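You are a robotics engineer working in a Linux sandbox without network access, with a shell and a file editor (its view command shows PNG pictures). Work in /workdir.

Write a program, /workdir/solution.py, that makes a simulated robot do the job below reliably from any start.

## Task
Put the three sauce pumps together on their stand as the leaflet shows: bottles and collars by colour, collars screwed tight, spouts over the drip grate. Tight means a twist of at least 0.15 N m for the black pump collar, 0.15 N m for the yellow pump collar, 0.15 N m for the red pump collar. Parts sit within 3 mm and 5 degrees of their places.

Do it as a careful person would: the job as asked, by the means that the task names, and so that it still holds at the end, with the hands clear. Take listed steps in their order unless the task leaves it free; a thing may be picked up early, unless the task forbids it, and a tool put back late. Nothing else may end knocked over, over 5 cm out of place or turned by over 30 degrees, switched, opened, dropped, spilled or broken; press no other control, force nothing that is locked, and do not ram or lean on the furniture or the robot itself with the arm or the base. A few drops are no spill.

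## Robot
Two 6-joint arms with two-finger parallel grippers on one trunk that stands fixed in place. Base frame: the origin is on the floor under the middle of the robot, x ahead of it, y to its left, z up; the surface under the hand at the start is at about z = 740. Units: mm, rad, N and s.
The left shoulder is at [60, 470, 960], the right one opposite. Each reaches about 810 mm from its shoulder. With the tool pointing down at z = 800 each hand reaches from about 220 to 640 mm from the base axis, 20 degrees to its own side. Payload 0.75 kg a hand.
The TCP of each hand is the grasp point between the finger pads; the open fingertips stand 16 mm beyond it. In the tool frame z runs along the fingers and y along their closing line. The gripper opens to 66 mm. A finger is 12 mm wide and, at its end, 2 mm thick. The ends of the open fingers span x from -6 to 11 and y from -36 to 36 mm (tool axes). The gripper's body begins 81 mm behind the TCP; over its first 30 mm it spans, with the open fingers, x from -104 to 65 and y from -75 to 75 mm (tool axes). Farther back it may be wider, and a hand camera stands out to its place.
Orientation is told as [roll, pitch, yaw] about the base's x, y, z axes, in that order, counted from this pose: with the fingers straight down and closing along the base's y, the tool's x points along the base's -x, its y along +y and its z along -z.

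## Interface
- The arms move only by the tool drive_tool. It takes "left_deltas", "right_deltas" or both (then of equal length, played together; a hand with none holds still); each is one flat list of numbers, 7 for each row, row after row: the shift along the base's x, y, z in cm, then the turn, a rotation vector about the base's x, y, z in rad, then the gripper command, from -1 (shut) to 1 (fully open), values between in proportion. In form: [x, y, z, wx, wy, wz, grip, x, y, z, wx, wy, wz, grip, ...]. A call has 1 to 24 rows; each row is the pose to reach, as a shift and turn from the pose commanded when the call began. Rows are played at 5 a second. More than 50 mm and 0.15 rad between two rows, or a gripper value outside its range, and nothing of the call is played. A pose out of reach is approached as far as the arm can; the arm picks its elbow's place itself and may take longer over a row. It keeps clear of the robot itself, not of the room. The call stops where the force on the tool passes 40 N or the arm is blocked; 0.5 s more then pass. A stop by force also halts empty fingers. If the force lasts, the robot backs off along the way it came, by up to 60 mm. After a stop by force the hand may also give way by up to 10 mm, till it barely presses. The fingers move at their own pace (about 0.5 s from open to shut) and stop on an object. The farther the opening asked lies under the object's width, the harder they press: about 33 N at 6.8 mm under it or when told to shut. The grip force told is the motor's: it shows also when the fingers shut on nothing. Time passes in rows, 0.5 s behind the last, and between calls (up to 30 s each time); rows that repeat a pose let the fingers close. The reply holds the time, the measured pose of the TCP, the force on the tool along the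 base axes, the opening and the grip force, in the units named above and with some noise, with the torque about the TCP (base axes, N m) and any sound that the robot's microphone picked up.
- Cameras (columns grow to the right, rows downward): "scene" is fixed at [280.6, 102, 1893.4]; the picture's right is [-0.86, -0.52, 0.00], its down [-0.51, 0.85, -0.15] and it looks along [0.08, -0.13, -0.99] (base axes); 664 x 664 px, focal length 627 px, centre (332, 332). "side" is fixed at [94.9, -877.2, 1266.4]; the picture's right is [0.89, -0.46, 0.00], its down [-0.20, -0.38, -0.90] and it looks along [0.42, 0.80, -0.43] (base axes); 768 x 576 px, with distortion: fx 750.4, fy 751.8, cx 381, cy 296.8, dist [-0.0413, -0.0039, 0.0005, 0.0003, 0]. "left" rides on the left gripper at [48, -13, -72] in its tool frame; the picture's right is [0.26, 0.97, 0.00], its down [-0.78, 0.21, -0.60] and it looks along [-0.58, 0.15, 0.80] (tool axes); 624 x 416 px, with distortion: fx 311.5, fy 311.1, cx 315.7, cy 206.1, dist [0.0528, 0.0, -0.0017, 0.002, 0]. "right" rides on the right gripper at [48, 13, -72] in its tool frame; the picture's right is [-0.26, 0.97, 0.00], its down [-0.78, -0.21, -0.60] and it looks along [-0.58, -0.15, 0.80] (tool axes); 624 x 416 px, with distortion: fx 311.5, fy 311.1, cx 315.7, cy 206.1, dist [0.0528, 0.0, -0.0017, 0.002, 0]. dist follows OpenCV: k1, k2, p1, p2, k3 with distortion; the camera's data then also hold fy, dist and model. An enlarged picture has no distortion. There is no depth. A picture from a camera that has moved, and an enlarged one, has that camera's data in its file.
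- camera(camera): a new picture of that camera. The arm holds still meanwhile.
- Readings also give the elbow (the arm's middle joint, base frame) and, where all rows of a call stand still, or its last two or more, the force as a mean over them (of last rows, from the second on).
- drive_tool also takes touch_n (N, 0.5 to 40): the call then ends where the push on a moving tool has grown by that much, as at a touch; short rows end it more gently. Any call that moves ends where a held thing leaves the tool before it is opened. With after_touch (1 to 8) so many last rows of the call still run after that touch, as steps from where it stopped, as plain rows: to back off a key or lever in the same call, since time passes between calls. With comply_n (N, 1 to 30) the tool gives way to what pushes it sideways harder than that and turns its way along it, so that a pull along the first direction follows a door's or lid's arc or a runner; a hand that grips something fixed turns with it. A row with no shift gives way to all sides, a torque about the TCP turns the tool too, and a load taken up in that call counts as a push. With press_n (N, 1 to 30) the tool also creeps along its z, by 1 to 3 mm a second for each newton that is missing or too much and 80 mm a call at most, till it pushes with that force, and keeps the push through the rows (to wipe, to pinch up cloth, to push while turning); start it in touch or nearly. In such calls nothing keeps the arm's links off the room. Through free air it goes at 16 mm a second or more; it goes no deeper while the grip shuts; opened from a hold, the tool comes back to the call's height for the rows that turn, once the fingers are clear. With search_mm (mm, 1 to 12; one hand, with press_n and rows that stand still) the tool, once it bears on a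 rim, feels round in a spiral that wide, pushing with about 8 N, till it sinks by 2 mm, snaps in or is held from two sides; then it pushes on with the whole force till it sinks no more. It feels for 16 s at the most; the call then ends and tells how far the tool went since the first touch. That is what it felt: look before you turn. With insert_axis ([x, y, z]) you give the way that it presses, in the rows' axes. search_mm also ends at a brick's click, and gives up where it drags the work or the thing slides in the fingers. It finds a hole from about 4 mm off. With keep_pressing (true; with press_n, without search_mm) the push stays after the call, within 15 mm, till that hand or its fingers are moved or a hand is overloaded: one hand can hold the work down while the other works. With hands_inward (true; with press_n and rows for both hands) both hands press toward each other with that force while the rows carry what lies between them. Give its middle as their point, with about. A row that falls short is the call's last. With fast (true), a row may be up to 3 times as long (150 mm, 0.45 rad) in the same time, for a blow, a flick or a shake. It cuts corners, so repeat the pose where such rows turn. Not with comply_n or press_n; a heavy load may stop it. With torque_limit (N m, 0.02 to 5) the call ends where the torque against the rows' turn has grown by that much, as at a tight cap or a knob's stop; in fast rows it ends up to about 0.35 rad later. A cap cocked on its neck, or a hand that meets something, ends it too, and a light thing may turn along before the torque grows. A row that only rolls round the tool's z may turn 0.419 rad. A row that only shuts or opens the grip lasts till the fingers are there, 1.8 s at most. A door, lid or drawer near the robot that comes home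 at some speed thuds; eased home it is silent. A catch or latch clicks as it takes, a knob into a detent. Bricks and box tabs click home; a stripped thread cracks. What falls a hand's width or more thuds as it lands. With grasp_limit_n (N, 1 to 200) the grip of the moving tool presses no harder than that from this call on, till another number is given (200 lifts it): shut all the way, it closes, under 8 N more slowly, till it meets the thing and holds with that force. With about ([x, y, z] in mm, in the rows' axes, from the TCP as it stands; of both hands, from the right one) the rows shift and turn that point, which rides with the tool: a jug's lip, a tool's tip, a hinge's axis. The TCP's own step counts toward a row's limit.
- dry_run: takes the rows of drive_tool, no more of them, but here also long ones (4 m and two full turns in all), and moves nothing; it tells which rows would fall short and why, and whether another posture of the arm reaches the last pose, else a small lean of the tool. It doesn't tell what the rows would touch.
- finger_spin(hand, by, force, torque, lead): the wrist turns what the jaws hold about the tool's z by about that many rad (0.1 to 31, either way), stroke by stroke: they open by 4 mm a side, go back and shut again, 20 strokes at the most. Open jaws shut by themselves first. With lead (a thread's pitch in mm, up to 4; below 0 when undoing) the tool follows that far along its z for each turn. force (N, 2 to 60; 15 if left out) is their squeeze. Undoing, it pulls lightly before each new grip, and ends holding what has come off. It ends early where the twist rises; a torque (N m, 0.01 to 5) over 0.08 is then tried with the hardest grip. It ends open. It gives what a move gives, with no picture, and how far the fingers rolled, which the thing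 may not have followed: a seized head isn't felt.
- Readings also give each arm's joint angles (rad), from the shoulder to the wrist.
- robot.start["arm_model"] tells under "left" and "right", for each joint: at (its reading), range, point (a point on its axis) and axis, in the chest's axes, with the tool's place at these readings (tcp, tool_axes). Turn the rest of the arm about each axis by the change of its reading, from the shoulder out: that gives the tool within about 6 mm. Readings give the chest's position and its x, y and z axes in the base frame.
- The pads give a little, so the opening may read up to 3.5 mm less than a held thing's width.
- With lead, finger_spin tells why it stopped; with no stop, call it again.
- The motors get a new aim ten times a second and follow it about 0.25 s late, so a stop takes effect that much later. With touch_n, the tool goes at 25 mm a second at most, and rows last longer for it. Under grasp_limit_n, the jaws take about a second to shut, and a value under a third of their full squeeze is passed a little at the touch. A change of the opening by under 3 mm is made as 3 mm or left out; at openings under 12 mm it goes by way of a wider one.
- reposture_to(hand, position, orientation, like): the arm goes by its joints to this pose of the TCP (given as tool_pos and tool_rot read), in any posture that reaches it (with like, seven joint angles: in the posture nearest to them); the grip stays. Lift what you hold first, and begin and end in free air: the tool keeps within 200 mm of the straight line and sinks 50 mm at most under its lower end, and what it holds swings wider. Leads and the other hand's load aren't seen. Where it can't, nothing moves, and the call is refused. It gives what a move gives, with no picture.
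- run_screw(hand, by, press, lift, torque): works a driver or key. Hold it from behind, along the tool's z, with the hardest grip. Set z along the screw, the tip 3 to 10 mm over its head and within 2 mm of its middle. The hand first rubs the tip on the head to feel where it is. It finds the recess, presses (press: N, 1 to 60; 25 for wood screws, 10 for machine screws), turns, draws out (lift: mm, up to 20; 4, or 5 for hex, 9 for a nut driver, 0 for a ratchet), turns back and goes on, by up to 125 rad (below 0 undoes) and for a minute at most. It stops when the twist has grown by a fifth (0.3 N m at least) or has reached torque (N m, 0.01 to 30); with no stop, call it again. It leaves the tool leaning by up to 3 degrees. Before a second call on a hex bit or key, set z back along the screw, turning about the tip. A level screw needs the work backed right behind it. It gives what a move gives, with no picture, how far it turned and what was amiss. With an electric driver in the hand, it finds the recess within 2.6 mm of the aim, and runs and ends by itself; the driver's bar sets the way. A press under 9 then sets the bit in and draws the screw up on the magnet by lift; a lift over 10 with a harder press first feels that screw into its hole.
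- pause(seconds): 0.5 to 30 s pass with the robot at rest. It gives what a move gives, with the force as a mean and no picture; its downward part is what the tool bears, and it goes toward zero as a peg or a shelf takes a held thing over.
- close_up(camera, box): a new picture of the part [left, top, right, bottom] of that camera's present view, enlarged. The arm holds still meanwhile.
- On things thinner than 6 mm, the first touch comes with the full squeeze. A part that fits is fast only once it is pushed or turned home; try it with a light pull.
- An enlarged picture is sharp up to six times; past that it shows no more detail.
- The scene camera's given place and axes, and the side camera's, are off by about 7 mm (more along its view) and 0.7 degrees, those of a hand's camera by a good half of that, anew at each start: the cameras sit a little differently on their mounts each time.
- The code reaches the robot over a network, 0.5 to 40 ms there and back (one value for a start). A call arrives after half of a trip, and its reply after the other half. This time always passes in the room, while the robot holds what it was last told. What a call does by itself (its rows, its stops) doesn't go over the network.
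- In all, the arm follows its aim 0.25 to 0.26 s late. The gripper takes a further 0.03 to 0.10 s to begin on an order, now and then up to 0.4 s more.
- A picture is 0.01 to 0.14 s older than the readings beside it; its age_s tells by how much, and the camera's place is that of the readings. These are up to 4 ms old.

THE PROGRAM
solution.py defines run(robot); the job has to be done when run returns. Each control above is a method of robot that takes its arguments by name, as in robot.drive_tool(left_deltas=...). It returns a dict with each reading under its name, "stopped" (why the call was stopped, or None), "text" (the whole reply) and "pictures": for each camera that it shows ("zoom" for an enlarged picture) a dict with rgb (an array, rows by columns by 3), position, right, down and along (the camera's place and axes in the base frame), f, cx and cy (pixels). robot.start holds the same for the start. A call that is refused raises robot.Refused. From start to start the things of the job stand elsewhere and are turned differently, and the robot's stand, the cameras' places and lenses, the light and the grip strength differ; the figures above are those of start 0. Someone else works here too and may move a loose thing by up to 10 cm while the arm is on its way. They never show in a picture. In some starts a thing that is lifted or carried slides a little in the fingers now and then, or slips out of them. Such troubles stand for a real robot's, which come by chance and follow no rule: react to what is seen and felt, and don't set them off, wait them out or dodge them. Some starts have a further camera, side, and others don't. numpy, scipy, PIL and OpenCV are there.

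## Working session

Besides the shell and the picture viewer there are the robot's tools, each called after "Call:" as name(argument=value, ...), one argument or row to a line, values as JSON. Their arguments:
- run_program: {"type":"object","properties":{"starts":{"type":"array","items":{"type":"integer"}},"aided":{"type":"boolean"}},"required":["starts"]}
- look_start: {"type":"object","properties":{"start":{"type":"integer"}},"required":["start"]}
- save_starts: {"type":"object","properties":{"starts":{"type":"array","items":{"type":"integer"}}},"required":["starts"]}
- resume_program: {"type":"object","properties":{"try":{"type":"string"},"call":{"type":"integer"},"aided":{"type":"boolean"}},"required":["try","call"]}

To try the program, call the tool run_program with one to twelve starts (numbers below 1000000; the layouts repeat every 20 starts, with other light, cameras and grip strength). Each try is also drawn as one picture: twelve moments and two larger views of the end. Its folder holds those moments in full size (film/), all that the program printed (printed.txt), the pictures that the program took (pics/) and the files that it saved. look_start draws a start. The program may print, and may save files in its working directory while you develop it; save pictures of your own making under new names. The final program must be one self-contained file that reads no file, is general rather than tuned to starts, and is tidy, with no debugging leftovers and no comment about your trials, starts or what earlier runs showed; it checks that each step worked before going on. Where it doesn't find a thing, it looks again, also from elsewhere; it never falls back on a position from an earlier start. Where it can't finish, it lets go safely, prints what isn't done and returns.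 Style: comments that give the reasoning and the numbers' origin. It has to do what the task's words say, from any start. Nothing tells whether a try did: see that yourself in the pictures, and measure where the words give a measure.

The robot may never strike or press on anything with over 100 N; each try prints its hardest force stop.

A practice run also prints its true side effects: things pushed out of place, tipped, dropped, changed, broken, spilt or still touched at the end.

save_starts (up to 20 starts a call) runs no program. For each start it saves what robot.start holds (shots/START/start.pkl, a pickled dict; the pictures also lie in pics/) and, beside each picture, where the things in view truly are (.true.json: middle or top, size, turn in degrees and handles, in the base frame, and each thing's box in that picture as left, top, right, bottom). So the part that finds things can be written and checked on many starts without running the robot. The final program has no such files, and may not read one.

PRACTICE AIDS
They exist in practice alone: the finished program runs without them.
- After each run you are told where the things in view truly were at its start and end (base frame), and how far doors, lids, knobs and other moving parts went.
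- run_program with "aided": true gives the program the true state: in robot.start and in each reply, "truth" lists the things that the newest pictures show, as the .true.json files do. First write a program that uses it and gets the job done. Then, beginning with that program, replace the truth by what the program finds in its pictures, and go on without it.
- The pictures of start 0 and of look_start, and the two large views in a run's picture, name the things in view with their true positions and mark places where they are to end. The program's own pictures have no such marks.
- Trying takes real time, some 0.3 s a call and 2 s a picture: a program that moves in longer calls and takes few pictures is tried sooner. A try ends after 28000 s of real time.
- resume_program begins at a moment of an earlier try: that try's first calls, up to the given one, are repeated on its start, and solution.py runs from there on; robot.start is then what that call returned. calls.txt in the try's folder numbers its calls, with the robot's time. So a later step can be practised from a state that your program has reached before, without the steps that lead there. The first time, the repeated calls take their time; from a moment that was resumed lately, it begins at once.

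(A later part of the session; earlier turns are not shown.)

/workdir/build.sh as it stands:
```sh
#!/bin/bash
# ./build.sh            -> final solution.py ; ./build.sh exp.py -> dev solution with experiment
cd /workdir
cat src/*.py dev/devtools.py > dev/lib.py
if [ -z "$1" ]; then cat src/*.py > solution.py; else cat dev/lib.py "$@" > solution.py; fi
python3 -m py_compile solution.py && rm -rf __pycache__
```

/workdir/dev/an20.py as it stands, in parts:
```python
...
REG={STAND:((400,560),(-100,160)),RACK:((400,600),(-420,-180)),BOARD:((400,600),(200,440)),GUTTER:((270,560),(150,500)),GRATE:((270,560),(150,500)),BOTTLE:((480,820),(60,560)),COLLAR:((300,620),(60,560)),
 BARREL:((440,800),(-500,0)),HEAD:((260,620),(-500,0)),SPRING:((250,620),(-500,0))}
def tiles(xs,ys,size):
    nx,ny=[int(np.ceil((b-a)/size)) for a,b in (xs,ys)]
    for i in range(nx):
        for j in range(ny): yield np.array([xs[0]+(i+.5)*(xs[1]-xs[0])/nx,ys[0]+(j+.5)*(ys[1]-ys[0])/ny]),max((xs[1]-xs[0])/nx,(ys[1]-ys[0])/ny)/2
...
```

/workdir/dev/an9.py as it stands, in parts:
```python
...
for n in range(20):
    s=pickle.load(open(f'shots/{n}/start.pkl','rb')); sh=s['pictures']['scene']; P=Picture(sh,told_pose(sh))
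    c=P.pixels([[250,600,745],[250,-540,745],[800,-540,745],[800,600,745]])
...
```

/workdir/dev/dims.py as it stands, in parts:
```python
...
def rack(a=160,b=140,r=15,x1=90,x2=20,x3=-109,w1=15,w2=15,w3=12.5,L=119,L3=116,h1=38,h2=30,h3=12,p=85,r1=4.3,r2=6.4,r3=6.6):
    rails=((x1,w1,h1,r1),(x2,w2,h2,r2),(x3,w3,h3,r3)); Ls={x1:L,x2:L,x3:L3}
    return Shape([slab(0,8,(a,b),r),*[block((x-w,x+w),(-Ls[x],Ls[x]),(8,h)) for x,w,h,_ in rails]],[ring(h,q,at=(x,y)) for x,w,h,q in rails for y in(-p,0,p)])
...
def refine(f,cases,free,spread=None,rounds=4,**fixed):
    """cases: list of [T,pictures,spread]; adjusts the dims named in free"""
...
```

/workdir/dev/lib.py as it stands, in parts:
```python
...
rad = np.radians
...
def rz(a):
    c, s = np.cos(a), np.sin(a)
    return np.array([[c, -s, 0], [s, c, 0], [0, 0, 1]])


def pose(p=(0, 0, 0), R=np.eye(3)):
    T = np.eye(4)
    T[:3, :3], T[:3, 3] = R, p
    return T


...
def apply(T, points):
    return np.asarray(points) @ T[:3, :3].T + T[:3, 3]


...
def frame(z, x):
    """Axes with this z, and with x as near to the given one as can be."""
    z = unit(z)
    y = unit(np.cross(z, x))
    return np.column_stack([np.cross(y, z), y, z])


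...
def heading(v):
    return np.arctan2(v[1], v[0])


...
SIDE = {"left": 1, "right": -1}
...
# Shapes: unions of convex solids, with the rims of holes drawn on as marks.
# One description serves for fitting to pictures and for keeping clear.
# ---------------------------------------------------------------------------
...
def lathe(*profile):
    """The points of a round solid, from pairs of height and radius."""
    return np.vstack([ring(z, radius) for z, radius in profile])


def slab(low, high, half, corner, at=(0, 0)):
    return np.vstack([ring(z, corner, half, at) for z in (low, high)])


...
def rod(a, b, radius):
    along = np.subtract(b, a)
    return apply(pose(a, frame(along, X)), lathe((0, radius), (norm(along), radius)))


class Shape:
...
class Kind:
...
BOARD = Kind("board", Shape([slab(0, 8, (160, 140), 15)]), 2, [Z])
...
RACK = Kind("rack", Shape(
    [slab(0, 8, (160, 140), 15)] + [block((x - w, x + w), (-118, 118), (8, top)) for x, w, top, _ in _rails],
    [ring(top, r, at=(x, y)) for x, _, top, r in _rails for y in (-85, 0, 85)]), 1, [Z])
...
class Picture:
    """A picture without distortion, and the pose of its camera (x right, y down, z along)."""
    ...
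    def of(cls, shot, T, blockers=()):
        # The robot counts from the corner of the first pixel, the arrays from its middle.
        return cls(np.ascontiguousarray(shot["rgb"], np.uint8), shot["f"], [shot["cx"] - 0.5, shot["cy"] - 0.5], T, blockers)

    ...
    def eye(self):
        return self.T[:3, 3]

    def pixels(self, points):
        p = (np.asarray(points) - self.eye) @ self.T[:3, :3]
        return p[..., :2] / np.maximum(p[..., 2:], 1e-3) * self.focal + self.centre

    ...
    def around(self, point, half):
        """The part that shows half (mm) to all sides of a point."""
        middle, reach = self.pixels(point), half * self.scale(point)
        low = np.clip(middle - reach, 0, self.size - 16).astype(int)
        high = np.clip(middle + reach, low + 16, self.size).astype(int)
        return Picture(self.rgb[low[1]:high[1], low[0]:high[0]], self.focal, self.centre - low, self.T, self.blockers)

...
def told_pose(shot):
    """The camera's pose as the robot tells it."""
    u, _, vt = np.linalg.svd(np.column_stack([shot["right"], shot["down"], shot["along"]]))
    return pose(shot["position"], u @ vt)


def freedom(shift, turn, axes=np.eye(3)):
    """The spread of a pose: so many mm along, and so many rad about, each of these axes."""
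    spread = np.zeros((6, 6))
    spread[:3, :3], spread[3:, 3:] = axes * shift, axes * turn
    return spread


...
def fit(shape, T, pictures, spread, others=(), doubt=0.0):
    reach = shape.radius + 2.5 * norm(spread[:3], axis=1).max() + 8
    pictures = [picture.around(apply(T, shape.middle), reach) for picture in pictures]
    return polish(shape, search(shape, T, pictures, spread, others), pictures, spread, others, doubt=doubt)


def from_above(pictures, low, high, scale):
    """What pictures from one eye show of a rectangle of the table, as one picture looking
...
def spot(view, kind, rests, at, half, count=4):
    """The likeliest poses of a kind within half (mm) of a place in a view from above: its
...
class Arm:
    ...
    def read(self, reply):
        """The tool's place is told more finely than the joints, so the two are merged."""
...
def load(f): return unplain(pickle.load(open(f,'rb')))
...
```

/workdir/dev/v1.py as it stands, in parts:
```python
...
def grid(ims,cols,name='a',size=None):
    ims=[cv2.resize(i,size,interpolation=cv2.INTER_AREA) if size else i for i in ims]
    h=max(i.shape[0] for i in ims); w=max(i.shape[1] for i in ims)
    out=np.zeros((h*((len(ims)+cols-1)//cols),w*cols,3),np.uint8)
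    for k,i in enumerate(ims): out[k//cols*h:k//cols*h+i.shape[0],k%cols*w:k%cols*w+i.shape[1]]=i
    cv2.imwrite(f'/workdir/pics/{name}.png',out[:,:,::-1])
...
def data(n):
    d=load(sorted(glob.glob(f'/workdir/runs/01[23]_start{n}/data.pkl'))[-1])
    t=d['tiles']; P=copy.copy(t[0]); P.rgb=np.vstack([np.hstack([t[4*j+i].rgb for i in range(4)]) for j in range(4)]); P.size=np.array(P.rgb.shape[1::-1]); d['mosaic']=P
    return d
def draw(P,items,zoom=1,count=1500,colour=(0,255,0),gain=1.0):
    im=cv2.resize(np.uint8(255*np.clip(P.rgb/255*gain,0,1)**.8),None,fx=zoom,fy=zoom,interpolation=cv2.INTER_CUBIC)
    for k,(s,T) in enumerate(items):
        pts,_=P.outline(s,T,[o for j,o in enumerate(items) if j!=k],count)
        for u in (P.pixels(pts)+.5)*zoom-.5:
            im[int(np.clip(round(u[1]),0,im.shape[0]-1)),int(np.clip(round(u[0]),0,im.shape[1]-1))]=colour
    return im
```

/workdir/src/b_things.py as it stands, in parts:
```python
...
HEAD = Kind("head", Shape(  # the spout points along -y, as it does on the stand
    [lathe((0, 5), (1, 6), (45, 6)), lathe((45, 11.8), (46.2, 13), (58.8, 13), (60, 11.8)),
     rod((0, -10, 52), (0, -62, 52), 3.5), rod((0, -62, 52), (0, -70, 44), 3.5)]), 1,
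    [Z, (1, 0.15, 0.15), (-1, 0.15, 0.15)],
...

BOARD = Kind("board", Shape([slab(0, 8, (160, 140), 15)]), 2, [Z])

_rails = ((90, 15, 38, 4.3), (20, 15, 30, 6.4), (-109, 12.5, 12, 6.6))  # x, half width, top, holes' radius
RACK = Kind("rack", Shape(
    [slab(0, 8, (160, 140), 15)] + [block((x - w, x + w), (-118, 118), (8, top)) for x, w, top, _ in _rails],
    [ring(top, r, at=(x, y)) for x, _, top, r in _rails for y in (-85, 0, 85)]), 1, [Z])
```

View /workdir/pics/a.png

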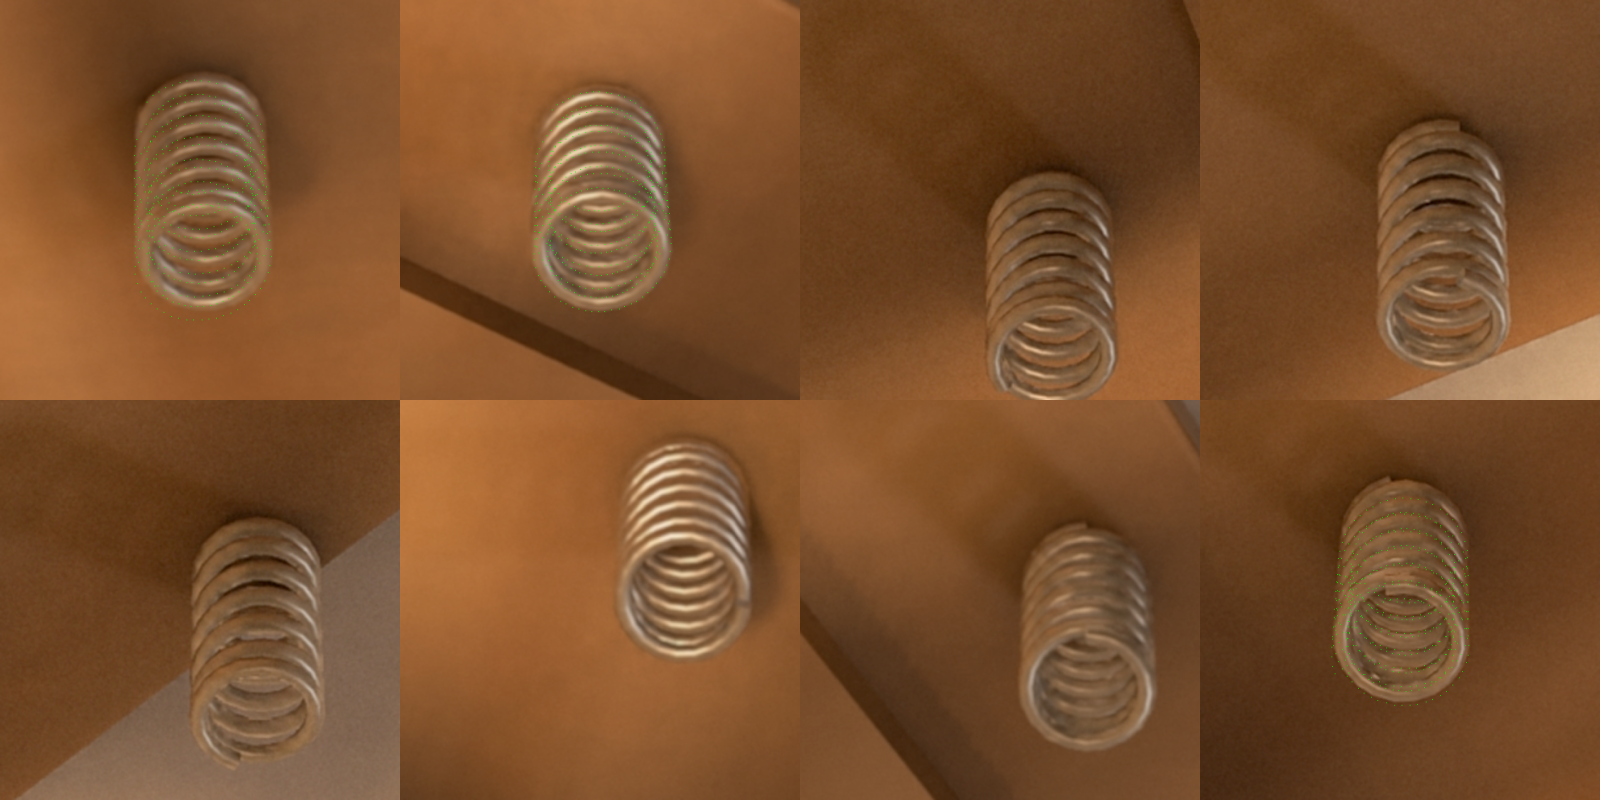

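View /workdir/pics/b.png

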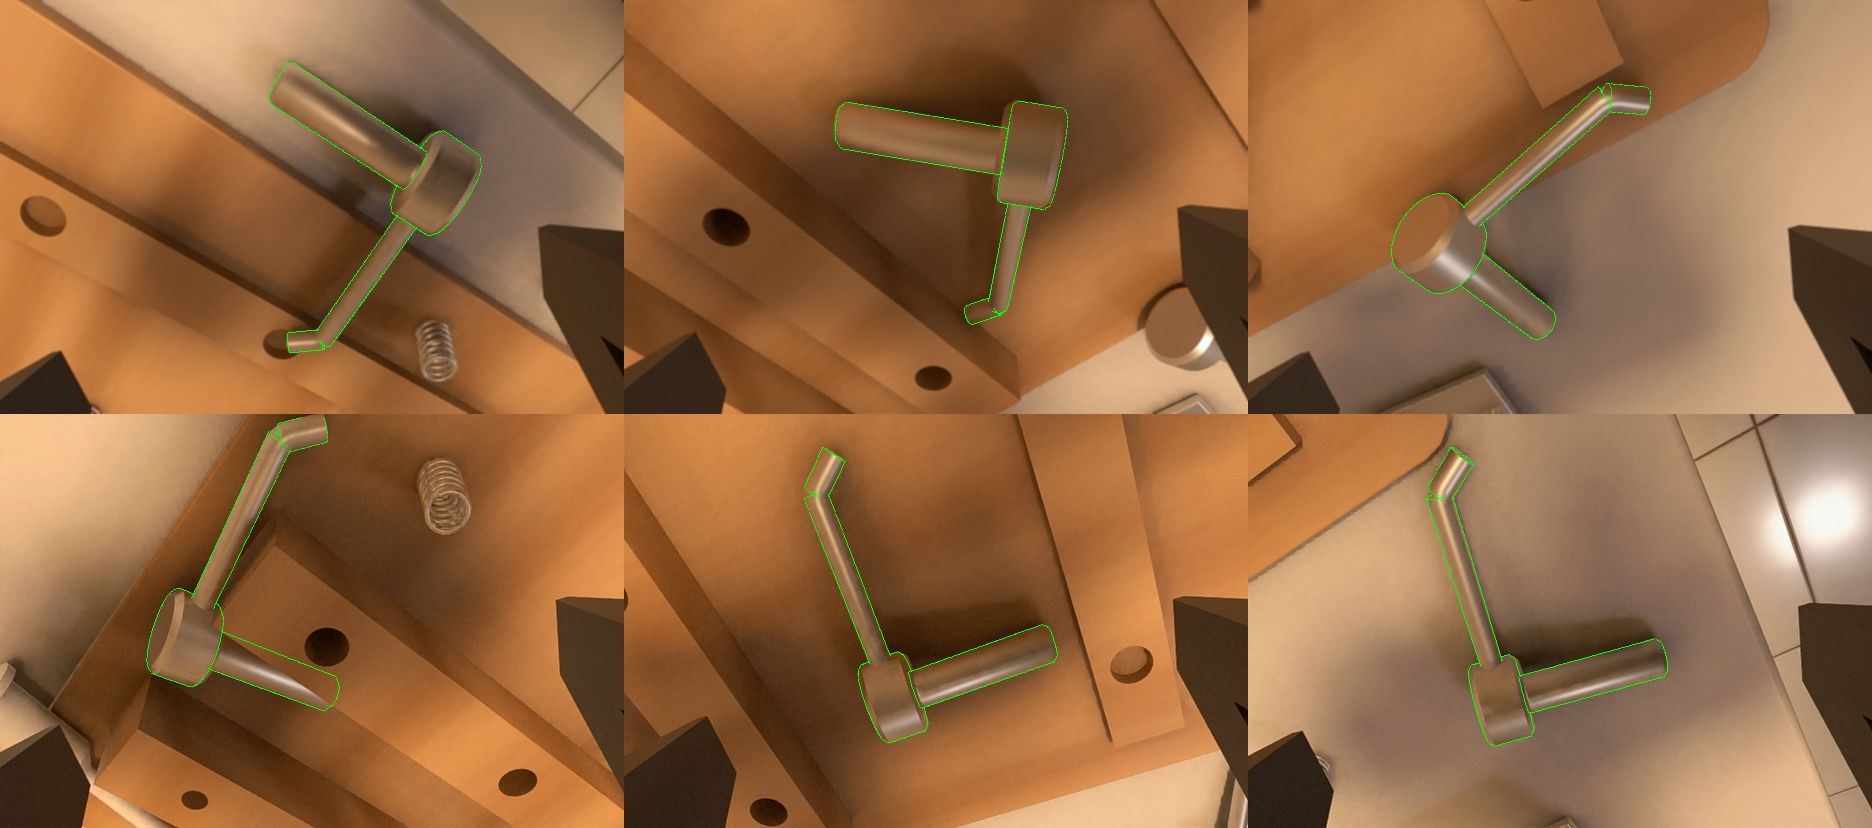

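```bash
cd /workdir && cat > dev/an22.py <<'E'
from dims import *
from an20 import REG,tiles
def board(a=160,b=135,r=15): return Shape([slab(0,8,(a,b),r)])
cr=[];cb=[]
for n in (0,2,5,6,8,9):
    d=data(n); fine=from_above([d['mosaic']],np.array([200,-620.]),np.array([900,680.]),2.0); coarse=from_above([d['mosaic']],np.array([200,-620.]),np.array([900,680.]),1.0)
    print(n,[t for t in d['truth'] if not any(k in t['name'] for k in ('pump','sauce','drip'))], [ (d['cal'][h][1][:3,3]@np.eye(3)).round(1) for h in SIDE])
    for kind,f,cs in ((RACK,rack,cr),(BOARD,board,cb)):
        k=Kind('x',f(b=135),kind.symmetry,[Z]); xs,ys=REG[kind]
        c=sorted([f for at,half in tiles(xs,ys,300) for f in spot(coarse,k,k.rests,at,half)],key=lambda f:-f[0])
        sp=freedom([2.5,2.5,.01],[.0002,.0002,.03])
        T,sh=fit(k.shape,c[0][1],[fine],sp); print([round(x[0],2) for x in c[:3]],T[:3,3],np.degrees(heading(T[:3,0])),sh)
        P=fine.around(T[:3,3],230); cs.append([T,[copy.deepcopy(P)],sp])
p1=refine(rack,cr,['a','b','r','x1','x2','x3','w1','w2','w3','L','L3','p','r1','r2','r3'],b=135,rounds=5)
p2=refine(board,cb,['a','b','r'],rounds=5)
grid([draw(c[1][0],[(rack(**p1),c[0])],1,2500) for c in cr[:2]],2,'b')
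E
python3 dev/an22.py
```

```text
0 [] [array([ 45.1, -14.1, -73.4]), array([ 49.5,  14.7, -73. ])]
[np.float64(0.53), np.float64(0.42), np.float64(0.39)] [ 470.33 -302.08  740.  ] 0.33386107475081 [np.float64(0.7125)]
[np.float64(0.55), np.float64(0.43), np.float64(0.39)] [474.11 302.19 740.  ] -1.6764439300138678 [np.float64(0.7975)]
2 [] [array([ 49. , -13.9, -69.8]), array([ 46.7,  18.6, -76.6])]
[np.float64(0.6), np.float64(0.36), np.float64(0.36)] [ 462.85 -335.71  740.  ] 2.1319315742099074 [np.float64(0.695)]
[np.float64(0.44), np.float64(0.34), np.float64(0.32)] [453.73 286.18 740.  ] 2.7406905705816937 [np.float64(0.565)]
5 [] [array([ 48.2, -13.6, -72.9]), array([ 51.1,   9.1, -67.3])]
[np.float64(0.56), np.float64(0.42), np.float64(0.39)] [ 473.23 -313.19  740.  ] 0.13796573880240917 [np.float64(0.845)]
[np.float64(0.52), np.float64(0.44), np.float64(0.42)] [466.08 308.83 740.  ] 0.7683362496748712 [np.float64(0.8425)]
6 [] [array([ 44.6, -14.6, -67.5]), array([ 49.6,  12.3, -71.9])]
[np.float64(0.49), np.float64(0.49), np.float64(0.41)] [ 464.73 -319.55  740.  ] -0.8833421810761497 [np.float64(0.7725)]
[np.float64(0.56), np.float64(0.44), np.float64(0.43)] [473.5  296.45 740.01] -4.249641783508648 [np.float64(0.695)]
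8 [] [array([ 54. , -16.9, -73.4]), array([ 50. ,  11.8, -71.1])]
[np.float64(0.57), np.float64(0.41), np.float64(0.4)] [ 496.68 -267.14  740.01] 1.8436415253785354 [np.float64(0.65)]
[np.float64(0.5), np.float64(0.46), np.float64(0.4)] [508.22 338.17 740.  ] 0.4105482610844864 [np.float64(0.7125)]
9 [] [array([ 51.3, -10.2, -69.1]), array([ 53.7,  10. , -74.7])]
[np.float64(0.55), np.float64(0.41), np.float64(0.41)] [ 455.98 -258.1   740.01] -2.6500607329785852 [np.float64(0.725)]
[np.float64(0.49), np.float64(0.42), np.float64(0.41)] [476.99 338.57 740.  ] -0.6388631050455916 [np.float64(0.7575)]
rack a=159.84(0.04) b=135.08(0.04) r=14.60(0.31) x1=90.14(0.05) x2=20.25(0.05) x3=-108.84(0.06) w1=15.05(0.03) w2=15.06(0.03) w3=12.56(0.04) L=119.47(0.14) L3=116.20(0.13) p=85.13(0.12) r1=4.32(0.11) r2=6.38(0.10) r3=6.38(0.13)
board a=159.99(0.04) b=134.93(0.02) r=14.09(0.20)
```

```bash
cd /workdir && cat > dev/an23.py <<'E'
from v1 import *
ims=[]
for n in range(20):
    s=pickle.load(open(f'shots/{n}/start.pkl','rb')); sh=s['pictures']['scene']; P=Picture.of(sh,told_pose(sh))
    v=from_above([P],np.array([200,-620.]),np.array([900,680.]),.38); im=v.rgb.copy(); cv2.putText(im,str(n),(3,18),0,.6,(0,255,0),2); ims.append(im)
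grid(ims,4,'a')
E
python3 dev/an23.py
```

```text
(no output)
```

View /workdir/pics/a.png

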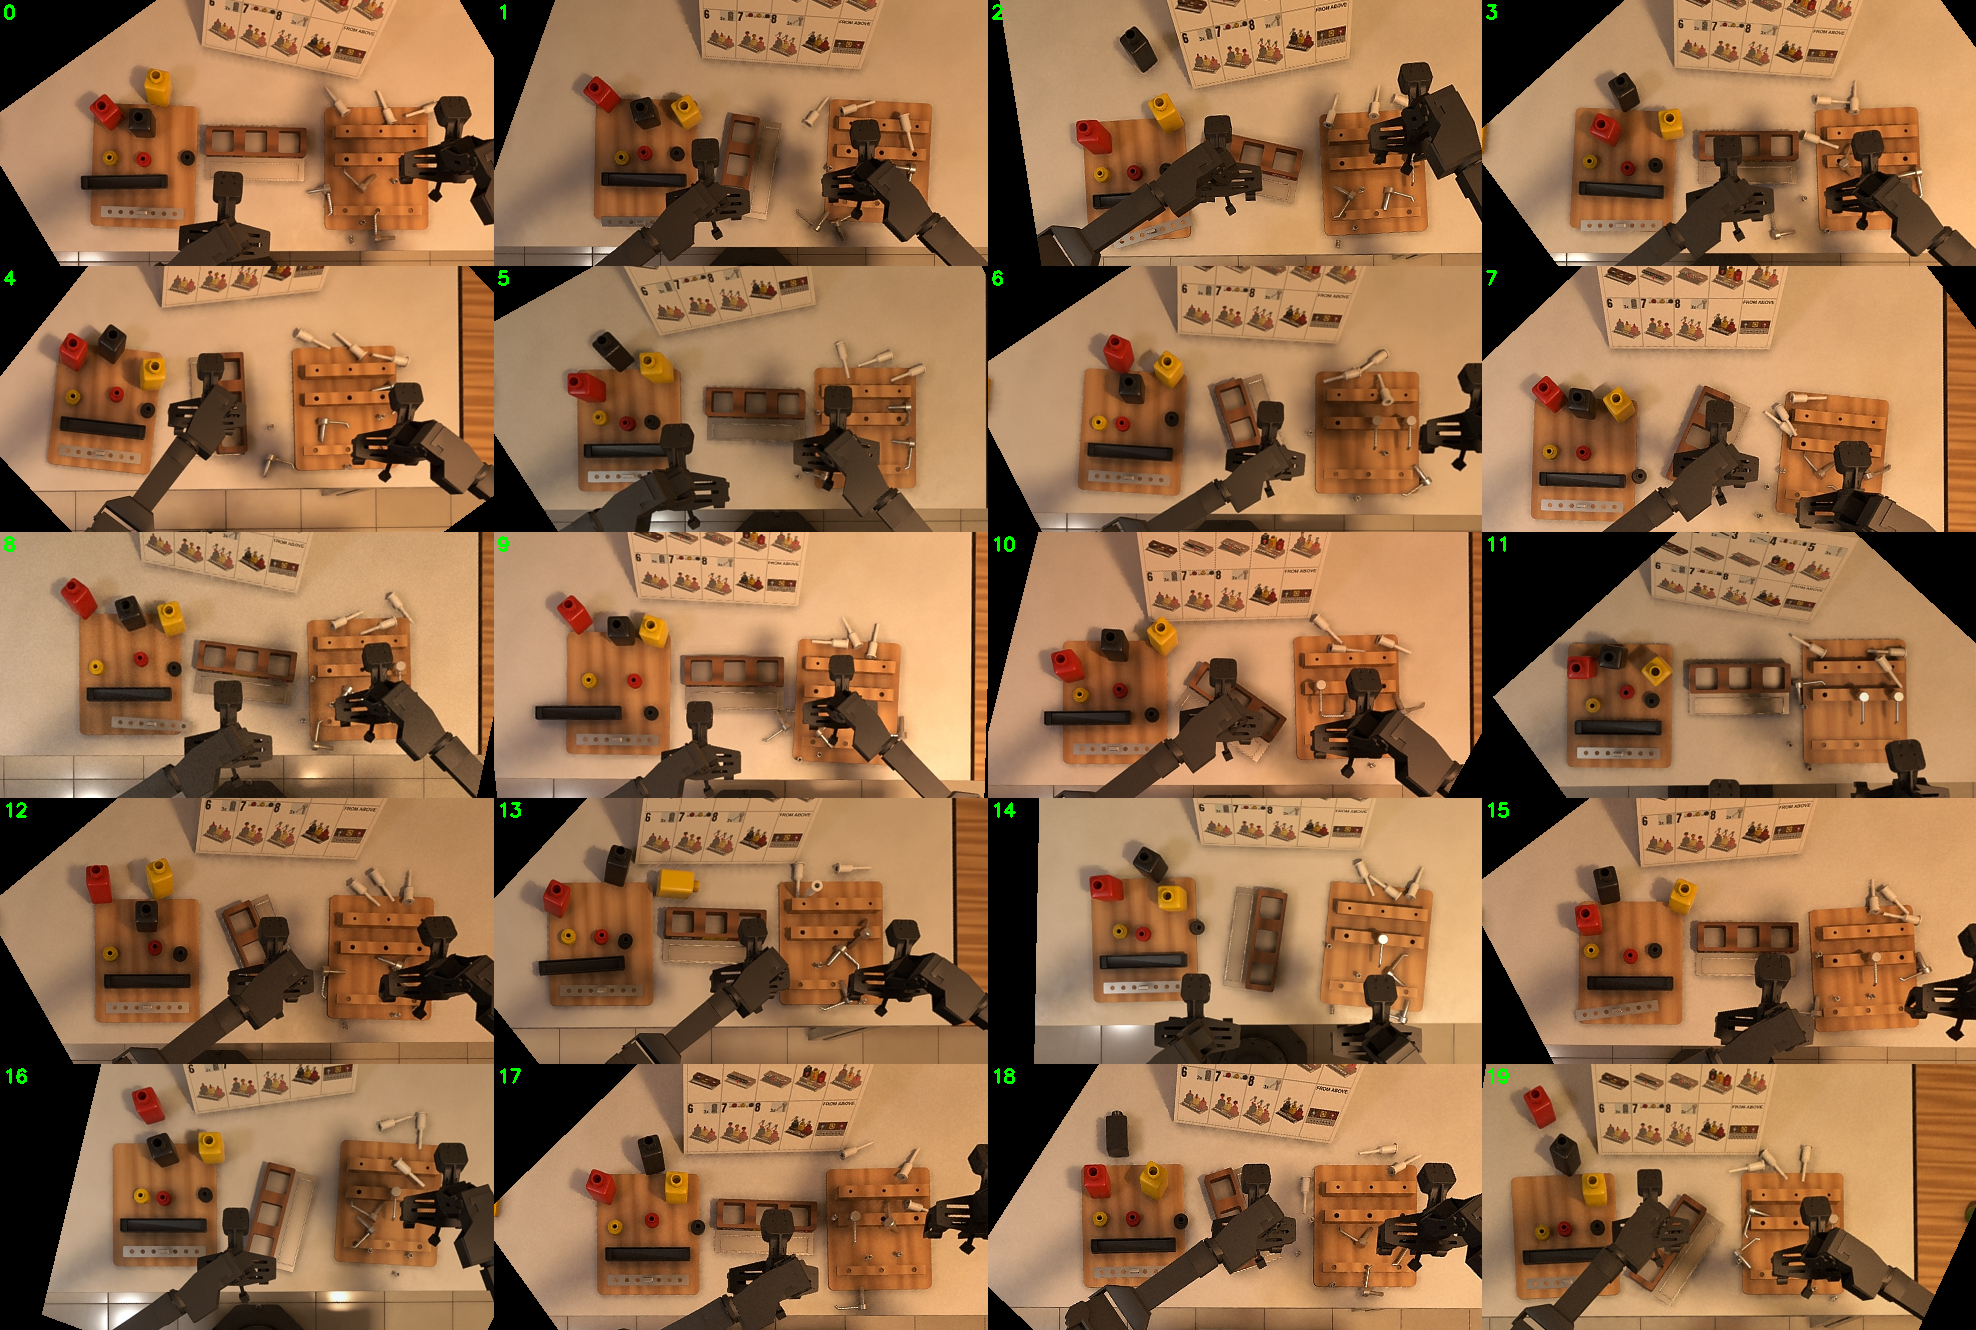

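```bash
cd /workdir && python3 - <<'E'
import re
s=open('src/b_things.py').read()
s=s.replace("slab(0, 8, (160, 140), 15)","slab(0, 8, (160, 135), 14.5)").replace("(-109, 12.5, 12, 6.6)","(-109, 12.5, 12, 6.4)").replace("(-118, 118)","(-119, 119)")
s=s.replace("lathe((0, 5), (1, 6), (45, 6)), lathe((45, 11.8), (46.2, 13), (58.8, 13), (60, 11.8)),\n     rod((0, -10, 52), (0, -62, 52), 3.5), rod((0, -62, 52), (0, -70, 44), 3.5)]",
"lathe((0, 4.8), (1.2, 6), (45.3, 6)), lathe((45.3, 11.8), (46.5, 13), (58.8, 13), (60, 11.8)),\n     rod((0, -10, 52.3), (0, -62, 52.3), 3.4), rod((0, -62, 52.3), (0, -69.4, 43.4), 3.4)]")
open('src/b_things.py','w').write(s)
E
./build.sh dev/e5.py; cat > dev/an24.py <<'E'
from v1 import *
ims=[]
for n in (0,1,2,5,6,8,9,3,14):
    d=data(n); fine=from_above([d['mosaic']],np.array([200,-620.]),np.array([900,680.]),1.0)
    px=fine.rgb[::4,::4].reshape(-1,3).astype(float); white=np.median(px[px[:,2]>np.percentile(px[:,2],60)],0)
    s=f'{n} white{white}'
    seen=set()
    for t in d['truth']:
        k=t['name']
        if k in seen or 'spring' in k or 'head' in k: continue
        seen.add(k)
        c=np.array(t['centre'],float)
        if 'stand' in k: c=apply(pose([*c[:2],740],rz(rad(t['yaw']))),[42,28,34])
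        if 'grate' in k: c=apply(pose(c-[0,0,8],rz(rad(t['yaw']))),[42,0,0])
        u=fine.pixels(c).astype(int); h=14 if 'bottle' in k else 10 if 'collar' in k else 3
        p=(fine.rgb[u[1]-h:u[1]+h,u[0]-h:u[0]+h].reshape(-1,3)+4.)/white
        s+=f" | {k.split()[0][:3]}{k.split()[-1][:3]} {np.median(p[:,0]):.2f} {np.median(p[:,1]/p[:,0]):.2f} {np.median(p[:,2]/p[:,1]):.2f}"
    u=fine.pixels([500,-280,748]).astype(int); p=(fine.rgb[u[1]-90:u[1]+90,u[0]-70:u[0]+70].reshape(-1,3)+4.)/white
    s+=f" | wood {np.percentile(p[:,0],[5,50])} {np.percentile(p[:,1]/p[:,0],[5,50,90])} {np.percentile(p[:,2]/p[:,1],[5,50,90])}"
    print(s)
    if 'plane' in d and len(ims)<2:
        m,nr=d['plane']; R=frame(nr,np.cross(Z,nr)); P=d['leaflet']; P.T=d['cal']['scene']
        g=np.stack(np.meshgrid(np.arange(-260,260),np.arange(190,-190,-1)),-1); pts=m+g[...,:1]*R[:,0]+g[...,1:]*R[:,1]
        ims.append(cv2.remap(P.rgb,P.pixels(pts).astype(np.float32),None,cv2.INTER_LINEAR)); print(m,nr,R[:,1])
grid(ims,2,'a')
E
python3 dev/an24.py; cat runs/011_start0/trace.txt | tail -22 | cut -c1-200; tail -8 runs/011_start0/printed.txt | cut -c1-300
```

```text
0 white[224. 164. 116.] | sausta 0.67 0.68 0.66 | blabot 0.22 0.93 0.94 | pumbar 1.06 1.01 0.97 | yelbot 1.00 0.84 0.05 | redbot 0.76 0.25 0.69 | drigut 0.21 0.98 1.02 | drigra 0.75 1.04 1.07 | blacol 0.19 0.93 0.96 | wood [0.45 0.81] [0.7  0.77 0.8 ] [0.57 0.67 0.71]
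[789.53 -99.02 840.  ] [-0.85  0.17  0.5 ] [ 0.49 -0.1   0.87]
1 white[196. 146. 103.] | sausta 0.64 0.68 0.66 | blabot 0.17 0.95 0.98 | pumbar 0.64 0.76 0.67 | yelbot 0.86 0.82 0.12 | redbot 0.69 0.23 0.68 | drigut 0.27 1.14 1.24 | drigra 0.49 1.10 1.17 | blacol 0.18 0.95 0.98 | wood [0.52 0.87] [0.7  0.77 0.8 ] [0.57 0.69 0.71]
[784.15 -63.19 840.  ] [-0.86  0.06  0.5 ] [ 0.5  -0.04  0.87]
2 white[210. 161. 113.] | sausta 0.66 0.67 0.64 | blabot 0.20 0.95 0.97 | pumbar 0.53 1.00 1.04 | yelbot 1.00 0.84 0.07 | redbot 0.78 0.25 0.77 | drigut 0.23 1.05 1.12 | drigra 0.73 1.09 1.16 | blacol 0.18 0.96 1.00 | wood [0.49 0.81] [0.68 0.75 0.78] [0.55 0.66 0.69]
5 white[183. 145. 107.] | sausta 0.60 0.68 0.67 | blabot 0.20 0.91 0.90 | pumbar 0.65 0.74 0.64 | yelbot 1.01 0.84 0.07 | redbot 0.79 0.25 0.75 | drigut 0.21 1.08 1.12 | drigra 0.81 1.15 1.20 | blacol 0.19 1.00 1.05 | wood [0.52 0.88] [0.7  0.76 0.79] [0.57 0.68 0.71]
6 white[206. 157. 110.] | sausta 0.63 0.69 0.70 | blabot 0.20 0.99 1.07 | pumbar 0.46 0.96 0.99 | yelbot 0.94 0.86 0.10 | redbot 0.67 0.29 0.74 | drigut 0.19 0.98 1.04 | drigra 0.72 1.03 1.11 | blacol 0.20 0.92 0.97 | wood [0.48 0.83] [0.7  0.76 0.79] [0.58 0.69 0.72]
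8 white[211. 170. 129.] | sausta 0.67 0.67 0.65 | blabot 0.17 0.94 0.98 | pumbar 0.90 0.97 0.92 | yelbot 0.88 0.80 0.09 | redbot 0.73 0.23 0.68 | drigut 0.28 1.12 1.19 | drigra 0.73 1.05 1.09 | blacol 0.20 0.92 0.95 | wood [0.55 0.86] [0.69 0.75 0.78] [0.58 0.67 0.71]
9 white[239. 184. 135.] | sausta 0.67 0.69 0.70 | blabot 0.20 0.99 1.07 | pumbar 1.08 1.03 1.00 | yelbot 0.94 0.85 0.09 | redbot 0.73 0.24 0.72 | drigut 0.20 0.99 1.05 | drigra 0.71 1.04 1.11 | blacol 0.20 0.96 1.04 | wood [0.54 0.87] [0.71 0.78 0.81] [0.6  0.7  0.72]
3 white[219. 165. 116.] | sausta 0.67 0.71 0.72 | blabot 0.19 0.98 1.01 | pumbar 1.14 1.02 0.99 | yelbot 0.89 0.87 0.10 | redbot 0.68 0.27 0.93 | drigut 0.24 1.09 1.14 | drigra 0.65 0.83 0.82 | blacol 0.21 0.95 0.98 | wood [0.38 0.81] [0.72 0.77 0.8 ] [0.6  0.69 0.74]
14 white[212. 171. 126.] | sausta 0.69 0.70 0.72 | blabot 0.21 0.95 1.00 | pumbar 0.79 0.98 0.97 | yelbot 1.01 0.85 0.15 | redbot 0.78 0.28 0.90 | drigut 0.19 1.00 1.09 | drigra 0.85 1.10 1.20 | blacol 0.31 0.93 0.92 | wood [0.46 0.92] [0.74 0.78 0.82] [0.68 0.72 0.76]
#33 t56.0 drive_tool {'left_deltas': 7} l:[524.2, 39.1, 794.7] F[1.3, -2.5, 3.4] w44.9  []
#34 t57.9 drive_tool {'left_deltas': 7} l:[522.6, 38.3, 795.2] F[-2.0, 1.9, 2.6] w44.9  []
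#35 t59.8 drive_tool {'left_deltas': 7} l:[523.7, 39.2, 796.7] F[-1.1, 0.5, 2.9] w44.9  []
#36 t61.8 drive_tool {'left_deltas': 7} l:[523.8, 37.7, 796.8] F[1.2, -1.3, 3.1] w44.9  []
#37 t61.8 camera {'camera': 'left'}   
#38 t63.3 drive_tool {'left_deltas': 5} l:[526.5, 36.2, 770.6] F[-6.6, 9.4, 9.5] w44.9  []
#39 t63.3 camera {'camera': 'left'}   
#40 t64.3 drive_tool {'left_deltas': 1} l:[529.2, 40.2, 770.0] F[-11.9, 17.9, 10.5] w28.9  []
#41 t65.0 drive_tool {'left_deltas': 1} l:[529.2, 40.2, 770.0] F[-12.0, 16.6, 9.9] w28.9  []
#42 t65.0 camera {'camera': 'left'}   
#43 t68.4 drive_tool {'left_deltas': 14} l:[405.5, 46.6, 769.2] F[17.0, -11.7, -8.8] w28.9  []
#44 t68.4 camera {'camera': 'left'}   
#45 t68.4 camera {'camera': 'scene'}   
#46 t70.3 drive_tool {'left_deltas': 6} l:[391.8, 53.1, 769.7] F[0.4, -0.8, 0.1] w28.9 stopped in row 6 (left hand): the force on the tool passed its limit at 40 N (the readings are from after the sto
#47 t70.3 camera {'camera': 'left'}   
#48 t70.3 camera {'camera': 'side'}   
#49 t71.9 drive_tool {'left_deltas': 5} l:[396.8, 44.2, 769.8] F[-11.1, 23.6, 9.4] w28.9  ['stops so far: 1, the hardest at 40 N']
#50 t72.8 drive_tool {'left_deltas': 1} l:[395.2, 36.0, 773.1] F[-4.5, 11.7, 5.5] w45.2  ['stops so far: 1, the hardest at 40 N']
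#51 t74.3 drive_tool {'left_deltas': 5} l:[394.9, 32.8, 876.8] F[0.8, 0.6, -7.2] w44.9  ['stops so far: 1, the hardest at 40 N']
#52 t79.7 drive_tool {'left_deltas': 24} l:[240.2, 713.1, 1055.4] F[8.5, 8.0, 2.5] w44.9  ['stops so far: 1, the hardest at 40 N']
#53 t81.0 drive_tool {'left_deltas': 4} l:[127.1, 696.4, 1075.7] F[4.3, 10.3, 3.6] w44.9  ['stops so far: 1, the hardest at 40 N']
#54 t81.0 camera {'camera': 'scene'}   
{'name': 'sauce stand', 'centre': [502.0, 7.0, 757.0], 'size': [260.0, 134.0, 34.0], 'yaw': -91.0, 'tilt': 0, 'foot_top_z': [740.0, 774.0]}
[array([-0.9 ,  0.84,  1.16,  0.83,  0.8 , -1.37]), array([-0.9 ,  0.84,  1.16, -2.32, -0.8 ,  1.77])]
w 28.9 [-0.01  0.   -0.01 -0.   -0.01 -0.01]
w 28.9 [-0.02 -0.04  0.   -0.01 -0.    0.  ] [411.63  55.04 770.4 ]
w 28.9 [-0.  0. -0.  0.  0. -0.] [397.22  61.32 771.05]
[{'name': 'sauce stand', 'centre': [368.0, 15.0, 757.0], 'size': [260.0, 134.0, 34.0], 'yaw': -87.0, 'tilt': 0, 'foot_top_z': [740.0, 774.0]}]
```

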